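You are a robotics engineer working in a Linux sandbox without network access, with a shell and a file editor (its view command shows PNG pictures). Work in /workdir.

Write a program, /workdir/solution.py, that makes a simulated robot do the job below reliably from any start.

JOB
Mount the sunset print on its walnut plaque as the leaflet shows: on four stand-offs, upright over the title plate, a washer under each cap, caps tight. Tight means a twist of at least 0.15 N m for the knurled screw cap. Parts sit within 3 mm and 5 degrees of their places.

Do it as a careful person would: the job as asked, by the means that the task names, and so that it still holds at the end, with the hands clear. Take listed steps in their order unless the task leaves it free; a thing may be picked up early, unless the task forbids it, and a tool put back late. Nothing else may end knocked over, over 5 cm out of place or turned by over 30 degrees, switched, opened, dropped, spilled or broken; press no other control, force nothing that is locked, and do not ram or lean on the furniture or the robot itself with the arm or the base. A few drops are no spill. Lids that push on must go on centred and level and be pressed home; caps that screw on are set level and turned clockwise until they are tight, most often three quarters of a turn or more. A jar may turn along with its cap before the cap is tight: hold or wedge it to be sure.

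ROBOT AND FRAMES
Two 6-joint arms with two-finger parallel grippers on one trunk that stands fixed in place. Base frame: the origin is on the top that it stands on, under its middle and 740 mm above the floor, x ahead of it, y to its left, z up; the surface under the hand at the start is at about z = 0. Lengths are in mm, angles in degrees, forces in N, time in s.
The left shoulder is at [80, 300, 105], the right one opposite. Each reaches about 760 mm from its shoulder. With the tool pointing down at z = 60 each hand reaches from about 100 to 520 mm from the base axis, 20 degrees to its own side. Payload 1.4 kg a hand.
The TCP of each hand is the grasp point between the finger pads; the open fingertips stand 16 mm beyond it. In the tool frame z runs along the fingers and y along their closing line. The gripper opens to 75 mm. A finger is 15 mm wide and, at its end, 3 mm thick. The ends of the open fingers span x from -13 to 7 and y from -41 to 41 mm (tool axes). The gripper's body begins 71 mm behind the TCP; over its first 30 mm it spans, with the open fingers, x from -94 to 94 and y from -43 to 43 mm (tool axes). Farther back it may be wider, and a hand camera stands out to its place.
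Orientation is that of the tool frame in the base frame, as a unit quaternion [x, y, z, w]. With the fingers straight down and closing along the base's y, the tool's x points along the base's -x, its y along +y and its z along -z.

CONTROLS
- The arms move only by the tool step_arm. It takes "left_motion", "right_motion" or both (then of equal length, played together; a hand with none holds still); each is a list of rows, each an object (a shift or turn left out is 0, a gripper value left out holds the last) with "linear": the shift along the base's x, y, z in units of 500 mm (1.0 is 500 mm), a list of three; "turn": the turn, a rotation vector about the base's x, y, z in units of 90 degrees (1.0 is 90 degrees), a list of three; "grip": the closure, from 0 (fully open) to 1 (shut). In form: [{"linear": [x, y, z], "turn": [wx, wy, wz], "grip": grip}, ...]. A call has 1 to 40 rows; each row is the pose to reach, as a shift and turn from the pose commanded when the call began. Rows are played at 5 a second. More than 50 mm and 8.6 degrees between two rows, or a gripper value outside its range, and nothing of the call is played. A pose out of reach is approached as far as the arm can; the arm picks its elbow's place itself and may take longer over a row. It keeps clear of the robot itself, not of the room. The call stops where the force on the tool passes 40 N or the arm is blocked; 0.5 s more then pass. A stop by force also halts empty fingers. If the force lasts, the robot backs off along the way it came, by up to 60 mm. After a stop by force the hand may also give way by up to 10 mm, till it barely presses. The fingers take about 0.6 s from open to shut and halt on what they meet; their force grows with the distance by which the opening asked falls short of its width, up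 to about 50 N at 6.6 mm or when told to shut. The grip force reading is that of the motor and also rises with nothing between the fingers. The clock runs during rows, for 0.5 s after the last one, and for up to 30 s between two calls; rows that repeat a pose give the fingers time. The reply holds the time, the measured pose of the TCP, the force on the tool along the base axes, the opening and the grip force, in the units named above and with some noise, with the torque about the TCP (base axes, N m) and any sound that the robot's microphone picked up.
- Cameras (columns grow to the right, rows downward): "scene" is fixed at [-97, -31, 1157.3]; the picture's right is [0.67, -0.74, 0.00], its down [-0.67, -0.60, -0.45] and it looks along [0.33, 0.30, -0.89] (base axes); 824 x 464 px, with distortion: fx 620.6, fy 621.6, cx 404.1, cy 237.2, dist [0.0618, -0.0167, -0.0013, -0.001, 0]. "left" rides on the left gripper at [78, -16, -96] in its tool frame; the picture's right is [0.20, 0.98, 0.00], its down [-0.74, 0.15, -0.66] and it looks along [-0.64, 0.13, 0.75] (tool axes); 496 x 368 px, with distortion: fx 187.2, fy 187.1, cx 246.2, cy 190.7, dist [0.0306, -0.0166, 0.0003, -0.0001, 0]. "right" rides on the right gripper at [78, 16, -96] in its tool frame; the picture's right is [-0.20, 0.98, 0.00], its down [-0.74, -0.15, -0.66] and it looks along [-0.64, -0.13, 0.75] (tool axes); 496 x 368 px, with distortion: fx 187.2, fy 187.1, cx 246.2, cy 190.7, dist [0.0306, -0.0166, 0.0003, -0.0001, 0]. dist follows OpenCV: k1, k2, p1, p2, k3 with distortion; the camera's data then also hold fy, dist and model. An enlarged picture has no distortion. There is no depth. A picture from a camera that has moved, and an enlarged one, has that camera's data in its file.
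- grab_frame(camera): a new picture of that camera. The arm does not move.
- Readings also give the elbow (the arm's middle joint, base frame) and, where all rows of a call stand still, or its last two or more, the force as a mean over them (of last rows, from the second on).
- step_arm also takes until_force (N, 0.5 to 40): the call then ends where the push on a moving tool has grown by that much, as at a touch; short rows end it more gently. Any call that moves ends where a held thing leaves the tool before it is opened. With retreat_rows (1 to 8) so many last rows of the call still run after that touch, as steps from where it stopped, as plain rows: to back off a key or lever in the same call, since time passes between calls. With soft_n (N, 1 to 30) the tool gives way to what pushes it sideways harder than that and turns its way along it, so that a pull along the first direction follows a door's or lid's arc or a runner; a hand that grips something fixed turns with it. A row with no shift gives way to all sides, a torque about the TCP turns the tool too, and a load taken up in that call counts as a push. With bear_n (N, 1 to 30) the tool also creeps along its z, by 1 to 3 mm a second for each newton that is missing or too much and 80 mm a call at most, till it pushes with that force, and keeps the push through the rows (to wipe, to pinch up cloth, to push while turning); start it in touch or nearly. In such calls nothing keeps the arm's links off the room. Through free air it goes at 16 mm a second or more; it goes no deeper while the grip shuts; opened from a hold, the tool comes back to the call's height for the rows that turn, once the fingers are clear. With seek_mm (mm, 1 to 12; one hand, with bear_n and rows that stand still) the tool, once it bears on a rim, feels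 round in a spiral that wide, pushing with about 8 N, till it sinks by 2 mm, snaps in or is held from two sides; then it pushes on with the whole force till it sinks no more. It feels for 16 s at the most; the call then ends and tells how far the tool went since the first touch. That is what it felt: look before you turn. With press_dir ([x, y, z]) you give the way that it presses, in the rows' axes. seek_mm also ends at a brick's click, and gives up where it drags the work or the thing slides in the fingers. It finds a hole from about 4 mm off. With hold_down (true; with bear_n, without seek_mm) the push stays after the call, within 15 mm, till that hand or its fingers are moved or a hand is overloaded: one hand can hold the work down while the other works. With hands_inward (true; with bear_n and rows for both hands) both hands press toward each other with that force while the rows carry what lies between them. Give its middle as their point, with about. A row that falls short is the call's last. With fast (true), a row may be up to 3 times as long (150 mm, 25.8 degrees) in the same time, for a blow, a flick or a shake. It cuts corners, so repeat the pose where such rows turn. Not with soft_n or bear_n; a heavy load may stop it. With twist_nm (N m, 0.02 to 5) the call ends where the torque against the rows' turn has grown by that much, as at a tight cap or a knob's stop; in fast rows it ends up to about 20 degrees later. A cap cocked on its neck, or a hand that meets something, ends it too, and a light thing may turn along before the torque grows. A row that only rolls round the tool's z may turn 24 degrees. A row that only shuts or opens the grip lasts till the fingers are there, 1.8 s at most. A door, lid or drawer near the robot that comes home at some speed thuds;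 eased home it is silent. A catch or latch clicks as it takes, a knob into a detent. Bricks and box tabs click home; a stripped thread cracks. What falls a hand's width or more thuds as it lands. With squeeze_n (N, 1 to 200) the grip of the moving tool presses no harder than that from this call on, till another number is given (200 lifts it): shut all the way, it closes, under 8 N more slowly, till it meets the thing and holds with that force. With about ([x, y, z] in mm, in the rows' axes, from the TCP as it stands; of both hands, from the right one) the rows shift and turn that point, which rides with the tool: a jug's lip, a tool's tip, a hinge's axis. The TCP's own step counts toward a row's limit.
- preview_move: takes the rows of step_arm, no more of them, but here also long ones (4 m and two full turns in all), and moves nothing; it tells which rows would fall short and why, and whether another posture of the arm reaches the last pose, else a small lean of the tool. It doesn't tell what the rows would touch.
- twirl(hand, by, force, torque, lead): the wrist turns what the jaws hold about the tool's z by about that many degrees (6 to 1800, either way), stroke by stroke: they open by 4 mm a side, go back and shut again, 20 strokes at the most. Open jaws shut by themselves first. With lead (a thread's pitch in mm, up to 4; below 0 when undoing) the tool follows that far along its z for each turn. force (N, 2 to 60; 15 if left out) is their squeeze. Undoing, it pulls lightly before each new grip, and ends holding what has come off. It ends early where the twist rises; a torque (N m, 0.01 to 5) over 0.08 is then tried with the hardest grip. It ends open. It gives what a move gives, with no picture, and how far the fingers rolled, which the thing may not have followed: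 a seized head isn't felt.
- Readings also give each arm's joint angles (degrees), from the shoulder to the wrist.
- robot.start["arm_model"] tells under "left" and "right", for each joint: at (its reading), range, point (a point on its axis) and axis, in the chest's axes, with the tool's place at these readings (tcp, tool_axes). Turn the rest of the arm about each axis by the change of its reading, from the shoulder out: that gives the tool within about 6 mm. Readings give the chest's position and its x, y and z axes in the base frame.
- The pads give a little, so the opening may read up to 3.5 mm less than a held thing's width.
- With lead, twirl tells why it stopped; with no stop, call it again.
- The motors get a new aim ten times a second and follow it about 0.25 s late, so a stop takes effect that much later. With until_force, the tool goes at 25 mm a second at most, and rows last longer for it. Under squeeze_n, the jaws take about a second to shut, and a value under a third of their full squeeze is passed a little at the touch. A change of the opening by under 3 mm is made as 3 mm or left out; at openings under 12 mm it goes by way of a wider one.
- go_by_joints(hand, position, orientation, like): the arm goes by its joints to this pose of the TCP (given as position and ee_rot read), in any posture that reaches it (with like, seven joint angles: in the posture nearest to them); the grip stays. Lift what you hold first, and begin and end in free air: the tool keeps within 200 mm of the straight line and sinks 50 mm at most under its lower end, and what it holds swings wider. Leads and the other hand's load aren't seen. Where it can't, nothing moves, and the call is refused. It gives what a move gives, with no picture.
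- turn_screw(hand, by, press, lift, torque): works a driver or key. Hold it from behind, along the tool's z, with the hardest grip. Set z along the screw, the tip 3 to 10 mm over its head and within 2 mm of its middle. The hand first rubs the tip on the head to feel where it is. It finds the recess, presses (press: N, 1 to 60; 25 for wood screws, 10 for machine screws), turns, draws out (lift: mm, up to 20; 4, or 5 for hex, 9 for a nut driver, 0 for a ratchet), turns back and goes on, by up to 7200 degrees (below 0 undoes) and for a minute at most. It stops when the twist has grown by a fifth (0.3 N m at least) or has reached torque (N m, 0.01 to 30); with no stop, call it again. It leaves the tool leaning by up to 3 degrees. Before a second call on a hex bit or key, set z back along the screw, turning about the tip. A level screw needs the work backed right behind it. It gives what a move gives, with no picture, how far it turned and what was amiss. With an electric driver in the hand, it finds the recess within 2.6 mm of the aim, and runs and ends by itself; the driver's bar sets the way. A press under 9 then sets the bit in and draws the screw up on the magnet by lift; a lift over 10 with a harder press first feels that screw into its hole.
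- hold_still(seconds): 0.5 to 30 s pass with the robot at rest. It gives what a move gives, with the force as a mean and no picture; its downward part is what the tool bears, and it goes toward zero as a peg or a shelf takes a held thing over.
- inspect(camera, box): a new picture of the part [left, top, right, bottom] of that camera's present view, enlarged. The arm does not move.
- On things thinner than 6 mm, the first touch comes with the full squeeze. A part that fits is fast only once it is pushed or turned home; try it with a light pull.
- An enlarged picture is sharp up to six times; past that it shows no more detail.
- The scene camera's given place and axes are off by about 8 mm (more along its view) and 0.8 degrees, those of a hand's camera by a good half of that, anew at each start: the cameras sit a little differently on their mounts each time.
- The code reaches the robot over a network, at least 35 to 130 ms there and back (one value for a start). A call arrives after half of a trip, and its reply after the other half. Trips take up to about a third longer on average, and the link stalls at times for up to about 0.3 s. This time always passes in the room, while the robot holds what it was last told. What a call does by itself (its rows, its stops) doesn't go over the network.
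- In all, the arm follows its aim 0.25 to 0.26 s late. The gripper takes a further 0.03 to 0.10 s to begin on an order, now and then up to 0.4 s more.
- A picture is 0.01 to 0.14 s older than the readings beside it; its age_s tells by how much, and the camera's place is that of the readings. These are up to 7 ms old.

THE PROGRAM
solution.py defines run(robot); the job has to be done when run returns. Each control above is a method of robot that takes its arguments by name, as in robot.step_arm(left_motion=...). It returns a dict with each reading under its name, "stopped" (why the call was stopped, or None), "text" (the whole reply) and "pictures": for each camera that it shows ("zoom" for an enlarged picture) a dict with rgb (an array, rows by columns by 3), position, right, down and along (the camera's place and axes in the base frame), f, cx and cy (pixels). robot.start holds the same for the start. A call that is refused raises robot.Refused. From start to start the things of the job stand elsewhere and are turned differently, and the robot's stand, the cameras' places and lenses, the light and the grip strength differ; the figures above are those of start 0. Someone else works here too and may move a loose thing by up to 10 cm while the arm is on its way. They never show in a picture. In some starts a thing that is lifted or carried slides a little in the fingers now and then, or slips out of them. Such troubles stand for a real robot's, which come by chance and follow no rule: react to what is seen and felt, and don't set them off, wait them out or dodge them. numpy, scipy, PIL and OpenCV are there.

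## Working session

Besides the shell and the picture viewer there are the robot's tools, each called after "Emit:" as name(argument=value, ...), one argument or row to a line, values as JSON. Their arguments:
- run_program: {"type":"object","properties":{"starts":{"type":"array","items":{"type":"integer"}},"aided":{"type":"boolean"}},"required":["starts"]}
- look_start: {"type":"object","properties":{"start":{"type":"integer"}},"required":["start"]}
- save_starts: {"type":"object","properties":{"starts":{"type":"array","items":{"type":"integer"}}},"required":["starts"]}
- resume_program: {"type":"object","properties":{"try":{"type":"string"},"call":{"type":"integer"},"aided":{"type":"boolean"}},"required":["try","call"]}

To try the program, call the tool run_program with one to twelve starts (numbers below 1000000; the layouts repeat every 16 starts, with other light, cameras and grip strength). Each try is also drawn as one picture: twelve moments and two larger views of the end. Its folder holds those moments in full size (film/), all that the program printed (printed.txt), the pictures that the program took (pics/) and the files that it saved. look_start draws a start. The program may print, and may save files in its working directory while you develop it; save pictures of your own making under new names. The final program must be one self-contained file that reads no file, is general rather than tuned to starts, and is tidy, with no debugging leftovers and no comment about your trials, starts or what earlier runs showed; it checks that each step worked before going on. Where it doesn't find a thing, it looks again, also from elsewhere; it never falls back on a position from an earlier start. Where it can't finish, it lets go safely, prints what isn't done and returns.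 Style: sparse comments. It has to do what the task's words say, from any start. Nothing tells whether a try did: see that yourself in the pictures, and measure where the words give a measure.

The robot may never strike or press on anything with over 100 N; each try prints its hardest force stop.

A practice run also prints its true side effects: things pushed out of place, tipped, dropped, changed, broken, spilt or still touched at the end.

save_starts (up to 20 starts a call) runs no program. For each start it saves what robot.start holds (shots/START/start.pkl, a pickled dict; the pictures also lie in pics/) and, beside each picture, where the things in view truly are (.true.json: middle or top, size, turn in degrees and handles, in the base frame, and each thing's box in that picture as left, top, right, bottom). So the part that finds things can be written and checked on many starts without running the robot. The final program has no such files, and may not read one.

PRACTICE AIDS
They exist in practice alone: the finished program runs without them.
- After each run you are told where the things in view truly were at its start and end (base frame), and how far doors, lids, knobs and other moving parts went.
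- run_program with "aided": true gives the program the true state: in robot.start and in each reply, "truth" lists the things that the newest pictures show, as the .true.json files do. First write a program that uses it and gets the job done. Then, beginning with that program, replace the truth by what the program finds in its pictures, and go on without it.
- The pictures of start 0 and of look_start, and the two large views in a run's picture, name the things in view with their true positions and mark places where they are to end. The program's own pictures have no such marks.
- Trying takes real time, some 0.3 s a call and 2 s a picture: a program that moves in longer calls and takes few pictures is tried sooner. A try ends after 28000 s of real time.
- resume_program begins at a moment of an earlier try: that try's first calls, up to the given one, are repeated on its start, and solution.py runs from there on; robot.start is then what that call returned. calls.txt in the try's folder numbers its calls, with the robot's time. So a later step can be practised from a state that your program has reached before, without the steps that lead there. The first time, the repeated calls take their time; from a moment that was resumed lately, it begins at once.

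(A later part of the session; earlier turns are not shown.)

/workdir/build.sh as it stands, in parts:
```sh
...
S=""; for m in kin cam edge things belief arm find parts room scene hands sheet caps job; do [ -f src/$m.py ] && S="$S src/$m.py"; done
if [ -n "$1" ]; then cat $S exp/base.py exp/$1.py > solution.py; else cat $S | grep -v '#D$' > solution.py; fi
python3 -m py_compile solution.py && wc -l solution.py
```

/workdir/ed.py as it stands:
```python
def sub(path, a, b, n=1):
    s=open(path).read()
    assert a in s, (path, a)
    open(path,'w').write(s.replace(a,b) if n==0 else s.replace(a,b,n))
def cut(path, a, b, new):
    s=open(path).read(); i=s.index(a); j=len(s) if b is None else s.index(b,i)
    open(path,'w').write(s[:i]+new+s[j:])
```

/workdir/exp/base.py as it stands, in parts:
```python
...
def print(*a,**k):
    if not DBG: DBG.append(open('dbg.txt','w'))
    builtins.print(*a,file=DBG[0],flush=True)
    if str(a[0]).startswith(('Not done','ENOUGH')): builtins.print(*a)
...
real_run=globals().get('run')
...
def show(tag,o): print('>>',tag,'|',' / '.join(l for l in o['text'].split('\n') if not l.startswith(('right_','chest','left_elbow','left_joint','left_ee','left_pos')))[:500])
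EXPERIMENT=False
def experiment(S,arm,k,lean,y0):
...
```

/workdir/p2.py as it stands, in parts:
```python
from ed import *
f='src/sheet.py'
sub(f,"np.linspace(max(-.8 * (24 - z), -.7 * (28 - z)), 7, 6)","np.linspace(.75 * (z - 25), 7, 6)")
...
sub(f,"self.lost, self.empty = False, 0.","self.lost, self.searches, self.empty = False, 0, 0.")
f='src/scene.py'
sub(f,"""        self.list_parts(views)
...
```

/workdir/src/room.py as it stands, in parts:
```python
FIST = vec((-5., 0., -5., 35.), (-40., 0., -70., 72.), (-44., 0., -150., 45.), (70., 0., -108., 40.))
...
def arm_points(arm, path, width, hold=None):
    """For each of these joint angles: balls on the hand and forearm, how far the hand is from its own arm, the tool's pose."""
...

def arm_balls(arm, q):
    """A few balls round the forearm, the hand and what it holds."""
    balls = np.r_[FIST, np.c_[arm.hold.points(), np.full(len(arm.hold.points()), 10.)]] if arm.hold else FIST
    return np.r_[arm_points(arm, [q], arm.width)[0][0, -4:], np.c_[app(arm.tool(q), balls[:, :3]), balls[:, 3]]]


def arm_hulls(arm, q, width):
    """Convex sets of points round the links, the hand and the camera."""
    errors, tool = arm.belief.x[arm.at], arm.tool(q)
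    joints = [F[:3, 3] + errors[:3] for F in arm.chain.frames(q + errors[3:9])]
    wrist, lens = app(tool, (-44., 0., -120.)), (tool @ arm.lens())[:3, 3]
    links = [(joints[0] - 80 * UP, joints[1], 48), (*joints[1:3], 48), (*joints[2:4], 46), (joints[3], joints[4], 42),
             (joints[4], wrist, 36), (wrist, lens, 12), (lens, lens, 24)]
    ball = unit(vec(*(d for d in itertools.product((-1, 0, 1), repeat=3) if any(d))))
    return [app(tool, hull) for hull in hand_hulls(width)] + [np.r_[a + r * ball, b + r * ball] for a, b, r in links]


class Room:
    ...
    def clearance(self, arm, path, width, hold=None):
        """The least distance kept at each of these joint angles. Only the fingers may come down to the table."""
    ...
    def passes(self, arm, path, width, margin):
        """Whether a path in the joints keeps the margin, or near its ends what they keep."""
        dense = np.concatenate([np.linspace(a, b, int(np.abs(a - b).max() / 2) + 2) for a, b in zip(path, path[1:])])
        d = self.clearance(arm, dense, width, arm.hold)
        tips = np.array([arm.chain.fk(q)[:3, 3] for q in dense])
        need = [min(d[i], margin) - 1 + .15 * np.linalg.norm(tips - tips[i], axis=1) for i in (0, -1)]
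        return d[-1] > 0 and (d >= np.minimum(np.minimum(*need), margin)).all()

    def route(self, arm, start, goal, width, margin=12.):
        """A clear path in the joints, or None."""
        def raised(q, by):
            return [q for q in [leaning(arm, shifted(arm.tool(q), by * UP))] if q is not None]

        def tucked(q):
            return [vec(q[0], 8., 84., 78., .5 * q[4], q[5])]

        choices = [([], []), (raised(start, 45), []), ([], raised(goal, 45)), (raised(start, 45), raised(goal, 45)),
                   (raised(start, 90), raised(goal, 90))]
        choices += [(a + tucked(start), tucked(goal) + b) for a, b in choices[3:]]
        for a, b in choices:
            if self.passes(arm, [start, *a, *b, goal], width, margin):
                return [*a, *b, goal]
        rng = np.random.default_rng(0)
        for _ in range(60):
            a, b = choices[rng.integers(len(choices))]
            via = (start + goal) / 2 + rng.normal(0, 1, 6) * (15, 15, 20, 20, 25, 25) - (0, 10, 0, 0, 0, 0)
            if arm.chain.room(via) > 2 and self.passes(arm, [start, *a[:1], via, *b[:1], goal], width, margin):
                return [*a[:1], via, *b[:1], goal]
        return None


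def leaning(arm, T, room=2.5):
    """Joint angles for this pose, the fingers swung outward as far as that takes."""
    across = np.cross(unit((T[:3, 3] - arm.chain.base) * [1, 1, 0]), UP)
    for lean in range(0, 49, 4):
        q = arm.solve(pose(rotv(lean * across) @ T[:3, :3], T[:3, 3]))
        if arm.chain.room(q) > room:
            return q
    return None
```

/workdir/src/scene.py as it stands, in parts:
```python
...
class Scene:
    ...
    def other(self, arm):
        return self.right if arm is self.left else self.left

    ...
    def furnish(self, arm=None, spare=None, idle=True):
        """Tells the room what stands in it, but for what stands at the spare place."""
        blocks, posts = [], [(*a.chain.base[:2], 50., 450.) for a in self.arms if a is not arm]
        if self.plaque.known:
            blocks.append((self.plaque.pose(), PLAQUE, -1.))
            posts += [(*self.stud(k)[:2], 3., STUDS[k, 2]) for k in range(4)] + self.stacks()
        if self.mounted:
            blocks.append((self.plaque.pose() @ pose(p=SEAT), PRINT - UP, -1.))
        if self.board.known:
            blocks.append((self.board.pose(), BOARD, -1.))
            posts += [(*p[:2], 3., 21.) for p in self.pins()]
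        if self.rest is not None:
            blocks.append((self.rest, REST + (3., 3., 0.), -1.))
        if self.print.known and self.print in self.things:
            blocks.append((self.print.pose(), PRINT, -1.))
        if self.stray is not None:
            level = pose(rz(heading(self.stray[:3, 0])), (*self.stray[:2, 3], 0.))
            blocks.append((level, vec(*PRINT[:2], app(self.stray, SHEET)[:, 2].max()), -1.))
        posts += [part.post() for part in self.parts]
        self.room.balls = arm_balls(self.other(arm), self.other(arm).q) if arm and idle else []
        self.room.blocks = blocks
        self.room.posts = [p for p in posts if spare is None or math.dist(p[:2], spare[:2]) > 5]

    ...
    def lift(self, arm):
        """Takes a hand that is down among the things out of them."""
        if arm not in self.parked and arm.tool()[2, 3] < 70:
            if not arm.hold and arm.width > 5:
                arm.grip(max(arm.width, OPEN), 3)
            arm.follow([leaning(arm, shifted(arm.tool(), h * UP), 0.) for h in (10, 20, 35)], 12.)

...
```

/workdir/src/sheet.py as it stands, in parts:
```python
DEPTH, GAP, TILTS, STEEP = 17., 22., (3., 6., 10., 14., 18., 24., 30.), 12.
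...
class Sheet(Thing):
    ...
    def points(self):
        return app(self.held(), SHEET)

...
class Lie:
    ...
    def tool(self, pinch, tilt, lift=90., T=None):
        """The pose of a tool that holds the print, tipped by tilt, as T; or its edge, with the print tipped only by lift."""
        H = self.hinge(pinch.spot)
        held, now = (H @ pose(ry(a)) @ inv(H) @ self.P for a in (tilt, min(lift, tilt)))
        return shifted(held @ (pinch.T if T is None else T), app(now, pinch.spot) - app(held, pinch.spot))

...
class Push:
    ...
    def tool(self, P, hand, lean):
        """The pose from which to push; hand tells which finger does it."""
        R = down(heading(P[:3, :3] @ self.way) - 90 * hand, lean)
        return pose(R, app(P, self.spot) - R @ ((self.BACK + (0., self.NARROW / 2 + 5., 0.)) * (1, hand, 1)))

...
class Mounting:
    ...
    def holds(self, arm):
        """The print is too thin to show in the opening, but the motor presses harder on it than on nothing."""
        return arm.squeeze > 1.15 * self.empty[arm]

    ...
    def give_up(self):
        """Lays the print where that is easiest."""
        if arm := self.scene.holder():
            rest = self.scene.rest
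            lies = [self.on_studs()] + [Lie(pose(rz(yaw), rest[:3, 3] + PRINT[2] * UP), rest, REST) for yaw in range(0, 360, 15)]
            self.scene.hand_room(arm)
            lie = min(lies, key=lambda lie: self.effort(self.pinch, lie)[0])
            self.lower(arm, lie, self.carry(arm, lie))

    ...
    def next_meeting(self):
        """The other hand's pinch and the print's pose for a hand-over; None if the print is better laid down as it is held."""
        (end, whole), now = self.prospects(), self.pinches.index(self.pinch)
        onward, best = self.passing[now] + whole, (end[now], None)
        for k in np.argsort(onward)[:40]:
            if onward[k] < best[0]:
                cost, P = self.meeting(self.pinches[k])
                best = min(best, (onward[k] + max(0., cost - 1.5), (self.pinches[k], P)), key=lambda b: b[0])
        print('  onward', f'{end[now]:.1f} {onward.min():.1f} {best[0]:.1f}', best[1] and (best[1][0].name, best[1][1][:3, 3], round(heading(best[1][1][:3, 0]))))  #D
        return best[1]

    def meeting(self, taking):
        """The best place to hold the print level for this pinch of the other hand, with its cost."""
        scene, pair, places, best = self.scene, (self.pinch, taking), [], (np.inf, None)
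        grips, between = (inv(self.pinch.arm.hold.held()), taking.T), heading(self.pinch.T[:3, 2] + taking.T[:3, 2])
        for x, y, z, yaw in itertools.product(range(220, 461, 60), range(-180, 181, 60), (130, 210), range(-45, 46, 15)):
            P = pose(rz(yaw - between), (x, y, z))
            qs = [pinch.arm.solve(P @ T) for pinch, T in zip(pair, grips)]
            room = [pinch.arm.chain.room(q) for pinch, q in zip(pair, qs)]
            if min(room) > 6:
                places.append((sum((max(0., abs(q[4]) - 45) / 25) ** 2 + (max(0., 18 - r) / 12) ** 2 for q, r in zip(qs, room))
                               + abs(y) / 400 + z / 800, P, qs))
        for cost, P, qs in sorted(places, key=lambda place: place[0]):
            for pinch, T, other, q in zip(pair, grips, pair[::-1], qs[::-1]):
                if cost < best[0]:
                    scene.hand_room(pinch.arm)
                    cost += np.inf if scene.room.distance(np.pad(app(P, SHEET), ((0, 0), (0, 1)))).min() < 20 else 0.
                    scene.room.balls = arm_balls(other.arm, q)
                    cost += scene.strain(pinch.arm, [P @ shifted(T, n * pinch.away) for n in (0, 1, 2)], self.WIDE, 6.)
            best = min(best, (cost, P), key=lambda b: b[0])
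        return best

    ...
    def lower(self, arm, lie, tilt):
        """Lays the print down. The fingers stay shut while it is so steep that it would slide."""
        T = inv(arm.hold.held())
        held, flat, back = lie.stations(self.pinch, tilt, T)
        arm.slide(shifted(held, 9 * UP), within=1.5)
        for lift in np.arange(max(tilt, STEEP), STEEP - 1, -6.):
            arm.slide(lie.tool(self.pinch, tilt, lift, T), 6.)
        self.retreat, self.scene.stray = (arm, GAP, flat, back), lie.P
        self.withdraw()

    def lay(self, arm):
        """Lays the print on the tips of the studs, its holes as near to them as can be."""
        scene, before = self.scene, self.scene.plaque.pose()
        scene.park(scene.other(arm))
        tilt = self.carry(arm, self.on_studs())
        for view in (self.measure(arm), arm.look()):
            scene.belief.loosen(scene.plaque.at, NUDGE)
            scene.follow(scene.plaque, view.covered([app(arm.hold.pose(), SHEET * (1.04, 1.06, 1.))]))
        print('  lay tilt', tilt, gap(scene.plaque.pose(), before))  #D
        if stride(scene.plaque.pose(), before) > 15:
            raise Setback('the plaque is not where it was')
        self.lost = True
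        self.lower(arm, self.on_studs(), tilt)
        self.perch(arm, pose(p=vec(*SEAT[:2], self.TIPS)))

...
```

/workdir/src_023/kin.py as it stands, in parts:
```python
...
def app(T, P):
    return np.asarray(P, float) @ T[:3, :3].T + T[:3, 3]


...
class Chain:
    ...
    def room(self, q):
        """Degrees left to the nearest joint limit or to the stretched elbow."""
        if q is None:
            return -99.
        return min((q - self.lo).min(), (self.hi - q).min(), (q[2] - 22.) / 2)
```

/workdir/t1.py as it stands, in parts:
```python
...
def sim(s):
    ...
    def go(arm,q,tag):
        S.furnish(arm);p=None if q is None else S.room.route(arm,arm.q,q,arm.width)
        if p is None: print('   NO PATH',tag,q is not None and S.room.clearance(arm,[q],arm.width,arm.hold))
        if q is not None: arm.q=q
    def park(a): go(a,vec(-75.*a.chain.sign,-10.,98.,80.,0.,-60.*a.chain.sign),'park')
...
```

```bash
cd /workdir && cat > e.py <<'E'
from ed import *
cut('src/room.py','def arm_balls(','def arm_hulls(','''def arm_balls(arm, q, hold=None):
    """A few balls round the forearm, the hand and what it holds."""
    balls = np.r_[FIST, np.pad(hold.points(), ((0, 0), (0, 1)), constant_values=10.)] if hold else FIST
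    return np.r_[arm_points(arm, [q], arm.width)[0][0, -4:], np.c_[app(arm.tool(q), balls[:, :3]), balls[:, 3]]]


''')
sub('src/scene.py',"        self.room.balls = arm_balls(self.other(arm), self.other(arm).q) if arm and idle else []\n","""        other = self.other(arm)
        self.room.balls = arm_balls(other, other.q, other.hold) if arm and idle else []
""")
E
python3 e.py; python3 t1.py 'range(0,8)' > /tmp/a & python3 t1.py 'range(8,16)' > /tmp/b; wait; cat /tmp/a /tmp/b | sed 's/array//; s/np.float64//g' | cut -c1-130
```

```text
== 0 456 print plan ('l', 1, 28, 0, 1) 3.1
   take tilt 14.0 [ 78.26  39.94  92.62  -0.82 -67.43 -48.98]
  onward 1.8 3.4 1.8 None
   lay tilt 10.0 [ 81.8  -12.23 158.42  -1.38 -76.57 -34.52] vis 0.94 3s
   pushes 0000000 0000000 0000000 0000000 
== 1 456 print plan ('l', 1, 0, 0, 1) 5.5
   take tilt 18.0 [ 75.95  59.28  47.29  70.12 -71.46  -2.13]
  onward inf 3.1 3.1 (('r', 2, 20, 0, 1), ([460.,   0., 210.]), -135)
   q5 -22.0 22.0 vis 0.95
  onward 1.5 4.6 1.5 None
   lay tilt 14.0 [53.78 67.12 37.54 12.08 55.77 67.42] vis 0.95 5s
   pushes 0000000 0000000 0000000 0000000 
== 2 456 print plan ('r', 2, 0, -30, 1) 6.4
   take tilt 24.0 [58.75 66.97 30.38 20.53 35.02 63.11]
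  onward 2.5 3.3 2.5 None
   lay tilt 18.0 [ 33.    -6.59 147.88 -31.73  24.55  74.43] vis 0.95 4s
   pushes 0000000 0000000 0000000 0000000 
== 3 456 print plan ('l', 2, 0, 0, 1) 9.7
   take tilt 18.0 [ 63.32  -0.51 147.57 -35.87  26.78 -99.74]
  onward inf 7.7 7.7 (('r', 3, 0, -15, 1), ([400.,   0., 210.]), 128)
   q5 -36.0 -25.0 vis 0.89
  onward inf 6.1 6.1 (('l', 1, 0, 15, -1), ([340.,   0., 210.]), -180)
   q5 62.0 -50.0 vis 0.35
  onward 3.2 6.5 3.2 None
   lay tilt 18.0 [ 18.31 -12.01 148.43  15.82  71.76  34.4 ] vis 0.22 4s
   pushes 0000000 0000000 0000000 0000000 
== 4 456 print plan ('r', 2, -20, 0, 1) 3.4
   take tilt 10.0 [45.57 54.18 71.48 -9.51 70.47 64.7 ]
  onward 2.5 5.6 2.5 None
   lay tilt 18.0 [ 15.79 -25.27 154.5   -4.36  60.38  58.8 ] vis 0.95 4s
   pushes 0000000 0000000 0000000 0000000 
== 5 456 print plan ('l', 1, -28, -15, -1) 7.0
   take tilt 18.0 [ 59.63  13.12 135.91 -31.16 -42.39  99.96]
  onward 3.5 6.3 3.5 None
   lay tilt 18.0 [-12.11  25.21 103.04  74.66  70.61 -25.79] vis 0.91 4s
   pushes 0000000 0000000 0000000 0000000 
== 6 456 print plan ('l', 1, 0, 30, 1) 2.5
   take tilt 14.0 [ 66.72  27.43 125.63 -49.14   5.73 -85.8 ]
  onward 0.9 4.3 0.9 None
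   lay tilt 10.0 [ 80.93   5.98 155.56 -49.01 -65.82 -67.59] vis 0.89 2s
   pushes 0000001 0000000 0000000 0000000 
== 7 456 print plan ('l', 2, -20, -30, -1) 6.0
   take tilt 24.0 [ -4.93  21.49  98.82  70.42  68.06 -26.4 ]
  onward inf 1.7 1.7 (('r', 3, -28, 0, 1), ([460.,   0., 210.]), 150)
   q5 -24.0 46.0 vis 0.95
  onward 0.1 3.2 0.1 None
   lay tilt 3.0 [ 42.94  43.38 108.5  -59.52  55.57  82.42] vis 0.96 6s
   pushes 0000000 0000000 0000000 0000000 
== 8 456 print plan ('l', 1, -28, 15, 1) 6.4
   take tilt 24.0 [ 90.69  33.56  85.14  47.94 -66.7   -1.24]
  onward inf 2.4 2.4 (('r', 2, 0, 15, 1), ([460.,   0., 210.]), -165)
   q5 -44.0 -9.0 vis 0.93
  onward 0.8 3.9 0.8 None
   lay tilt 10.0 [ 57.    61.07  59.01 -16.86  44.68  83.64] vis 0.86 5s
   pushes 0000000 0000000 0000000 0000000 
== 9 456 print plan ('l', 2, 0, 15, -1) 6.7
   take tilt 18.0 [ 26.76  25.65 101.92  39.27  76.05  14.68]
  onward inf 3.6 3.6 (('r', 0, -20, -30, 1), ([400.,   0., 210.]), 98)
   q5 -46.0 60.0 vis 0.93
  onward 1.5 4.4 1.5 None
   lay tilt 14.0 [ 61.94  45.52  82.03 -27.47  16.17  77.12] vis 0.91 5s
   pushes 0000000 0000000 0000000 0000000 
== 10 456 print plan ('l', 1, 55, 0, 1) 3.3
   take tilt 6.0 [ 75.01  37.3  119.72 -58.59 -54.07 -77.76]
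  onward 2.2 3.0 2.2 None
   lay tilt 14.0 [ 78.1  -22.01 160.22  -2.1  -72.53 -39.68] vis 0.94 3s
   pushes 0000000 0000000 0000000 0000000 
== 11 456 print plan ('l', 1, 0, 15, 1) 11.5
   take tilt 18.0 [ 81.43  37.13  86.39  35.3  -71.56 -10.3 ]
  onward inf 8.7 8.7 (('r', 3, 0, -15, 1), ([280.,   0., 210.]), -180)
   q5 -56.0 56.0 vis 0.95
  onward inf 6.4 6.4 (('l', 2, 20, 15, 1), ([460.,   0., 210.]), 120)
   q5 -31.0 -32.0 vis 0.95
  onward inf 4.4 4.5 (('r', 0, 0, -30, 1), ([280.,   0., 210.]), 98)
   q5 -58.0 56.0 vis 0.95
  onward 2.5 4.3 2.5 None
   lay tilt 18.0 [ 71.92  39.81  85.57 -19.56 -15.5   82.87] vis 0.96 8s
   pushes 0000000 0000000 0000000 0000000 
== 12 456 print plan ('l', 1, 0, 15, 1) 7.1
   take tilt 24.0 [ 94.19   2.86 136.19 -19.77 -43.42 -62.53]
  onward inf 3.1 3.1 (('r', 2, 20, 15, 1), ([460.,   0., 210.]), -150)
   q5 -25.0 20.0 vis 0.93
  onward 1.4 4.2 1.4 None
   lay tilt 6.0 [ 57.31  61.26  65.45 -27.7   49.54  83.69] vis 0.85 5s
   pushes 0000000 0000000 0000000 0000000 
== 13 456 print plan ('r', 2, 0, -15, 1) 5.0
   take tilt 18.0 [ 57.2   37.66  93.55 -20.69  10.94  80.9 ]
  onward 2.5 3.2 2.5 None
   lay tilt 18.0 [ 27.28   5.65 131.55 -18.39  48.14  64.34] vis 0.95 4s
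   pushes 0000000 0000000 0000000 0000001 
== 14 456 print plan ('l', 2, 0, -15, 1) 7.0
   take tilt 24.0 [  55.38    6.87  129.34  -23.24   32.77 -110.92]
  onward 2.5 4.5 2.5 None
   NO PATH lay [29.66]
   lay tilt 14.0 [ 92.97  20.04 113.01  80.51 -70.91  35.47] vis 0.59 4s
   pushes 0000000 0000000 0000000 0000000 
== 15 456 print plan ('r', 2, -20, -15, 1) 5.4
   take tilt 24.0 [63.3  37.11 83.28 -9.16 16.39 73.85]
  onward 1.5 4.0 1.5 None
   lay tilt 14.0 [ 29.04  10.77 132.47 -33.08  53.52  64.92] vis 0.96 4s
   pushes 0000000 0000000 0000000 0000000 
```

```bash
cd /workdir && cat > e.py <<'E'
from ed import *
cut('src/room.py','        rng = np.random.default_rng(0)','def leaning(','''        path = self.explore(arm, start, goal, width, margin)
        for i in range(len(path) - 2, 0, -1):
            if self.passes(arm, [path[i - 1], path[i + 1]], width, margin):
                del path[i]
        return path[1:] or None

    def explore(self, arm, start, goal, width, margin):
        """Grows random paths from both ends till two of them meet."""
        rng, trees = np.random.default_rng(0), ([[start]], [[goal]])
        for n in range(1200 * (self.clearance(arm, [goal], width, arm.hold)[0] > 0)):
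            via = start + (goal - start) * rng.random(6) + rng.normal(0, 1, 6) * (20, 18, 25, 25, 30, 30) - (0, 10, 15, 0, 0, 0)
            own, other = (min(trees[(n + k) % 2], key=lambda path: np.linalg.norm(path[-1] - via)) for k in (0, 1))
            via = own[-1] + (via - own[-1]) * min(1., 45 / np.linalg.norm(via - own[-1]))
            if arm.chain.room(via) > 2 and self.clearance(arm, [via], width, arm.hold)[0] > margin + 3:
                if self.passes(arm, [own[-1], via], width, margin):
                    trees[n % 2].append(own + [via])
                    if self.passes(arm, [via, other[-1]], width, margin):
                        return (own + [via] + other[::-1])[::-1 if n % 2 else 1]
        return []


''')
sub('src/room.py','range(1200 * (self.clearance(arm, [goal], width, arm.hold)[0] > 0))','range(1200 if self.clearance(arm, [goal], width, arm.hold)[0] > 0 else 0)')
sub('src/sheet.py','+ abs(y) / 400 + z / 800, P, qs))','+ abs(y) / 400 + (x + z) / 600, P, qs))')
sub('src/sheet.py','.min() < 20 else 0.','.min() < 35 else 0.')
sub('src/sheet.py','max(0., cost - 1.5)','max(0., cost - 2.)')
sub('t1.py',"        if q is not None: arm.q=q","        elif len(p)>3: print('   long',tag,np.round(p).tolist())\n        if q is not None: arm.q=q")
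E
python3 e.py; python3 t1.py '[3,14,11]' | sed 's/array//; s/np.float64//g' | cut -c1-230; cat lint.py | head -30
```

```text
== 3 456 print plan ('l', 2, 0, 0, 1) 9.7
   take tilt 18.0 [ 63.32  -0.51 147.57 -35.87  26.78 -99.74]
  onward inf 7.7 7.7 (('r', 3, 0, -15, 1), ([400.,   0., 210.]), 128)
   q5 -36.0 -25.0 vis 0.89
  onward inf 6.1 6.1 (('l', 1, 0, 15, -1), ([340.,   0., 210.]), -180)
   q5 62.0 -50.0 vis 0.35
  onward 3.2 6.5 3.2 None
   lay tilt 18.0 [ 18.31 -12.01 148.43  15.82  71.76  34.4 ] vis 0.22 5s
   pushes 0000000 0000000 0000000 0000000 
== 14 456 print plan ('l', 2, 0, -15, 1) 7.0
   take tilt 24.0 [  55.38    6.87  129.34  -23.24   32.77 -110.92]
  onward 2.5 4.5 2.5 None
   lay tilt 14.0 [ 92.97  20.04 113.01  80.51 -70.91  35.47] vis 0.59 2s
   pushes 0000000 0000000 0000000 0000000 
== 11 456 print plan ('l', 1, 0, 15, 1) 11.5
   take tilt 18.0 [ 81.43  37.13  86.39  35.3  -71.56 -10.3 ]
  onward inf 8.7 8.7 (('r', 3, 0, -15, 1), ([280.,   0., 210.]), -180)
   long meet [[81.0, 34.0, 80.0, 44.0, -72.0, -10.0], [81.0, 8.0, 84.0, 78.0, -36.0, -10.0], [-19.0, 8.0, 84.0, 78.0, -28.0, -87.0], [-19.0, -28.0, 150.0, -35.0, -56.0, -87.0], [-19.0, -22.0, 158.0, -49.0, -56.0, -87.0]]
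   q5 -56.0 56.0 vis 0.95
  onward inf 6.4 6.4 (('l', 2, 20, 15, 1), ([400.,   0., 210.]), 120)
   q5 -41.0 -28.0 vis 0.95
  onward inf 4.4 4.5 (('r', 0, 0, -30, 1), ([280.,   0., 210.]), 98)
   q5 -58.0 56.0 vis 0.95
  onward 2.5 4.3 2.5 None
   lay tilt 18.0 [ 71.92  39.81  85.57 -19.56 -15.5   82.87] vis 0.96 9s
   pushes 0000000 0000000 0000000 0000000 
import dis,builtins,sys,types,ast,re
import numpy as np,cv2,scipy.ndimage,itertools,math,functools,copy,contextlib,pickle,os,time,traceback
from scipy.spatial.transform import Rotation
src=open('solution.py').read();code=compile(src,'s','exec');G={'__name__':'sol'};exec(code,G)
stores=set();loads={};gl={}
def walk(c):
    for i in dis.get_instructions(c):
        if i.opname in('STORE_ATTR','STORE_NAME','STORE_GLOBAL'): stores.add(i.argval)
        if i.opname in('LOAD_ATTR','LOAD_METHOD'): loads.setdefault(i.argval,c.co_name)
        if i.opname in('LOAD_GLOBAL','LOAD_NAME'): gl.setdefault(i.argval,c.co_name)
    for k in c.co_consts:
        if isinstance(k,types.CodeType): walk(k)
walk(code)
known=set()
for m in(np,np.ndarray,np.linalg,np.random,np.random.Generator,cv2,scipy.ndimage,itertools,math,functools,copy,contextlib,Rotation,list,dict,set,str,np.ufunc,pickle,os,os.path,time,traceback,pickle.Pickler): known|=set(dir(m))
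print('globals?',{n:w for n,w in gl.items() if n not in G and not hasattr(builtins,n) and n not in stores})
print('attrs?',{n:w for n,w in loads.items() if n not in stores and n not in known})
print('unused',sorted(n for n in stores if n not in loads and n not in gl and not n.startswith('__')))
```

```bash
cd /workdir && cat > e.py <<'E'
from ed import *
f='src/sheet.py'
sub(f,"        self.lost = True\n        self.lower(","        self.lower(")
sub(f,"self.retreat, self.scene.stray = (arm, GAP, flat, back), lie.P","self.retreat, self.scene.stray, self.lost = (arm, GAP, flat, back), lie.P, True")
sub('src/scene.py',"arm.width > 5:","arm.width > 16:")
cut('exp/base.py','EXPERIMENT=False',None,'')
E
python3 e.py; cat > exp/full.py <<'E'
UNTIL=0;LIMIT=55
def main(r): real_run(r)
E
./build.sh full && python3 lint.py
```

```text
2664 solution.py
globals? {}
attrs? {'go_by_joints': 'settle', 'equations': 'hand_faces', '__traceback__': 'carry_out'}
unused ['glob', 'io', 'persistent_id', 'persistent_load', 'restore', 'show', 'sys']
```

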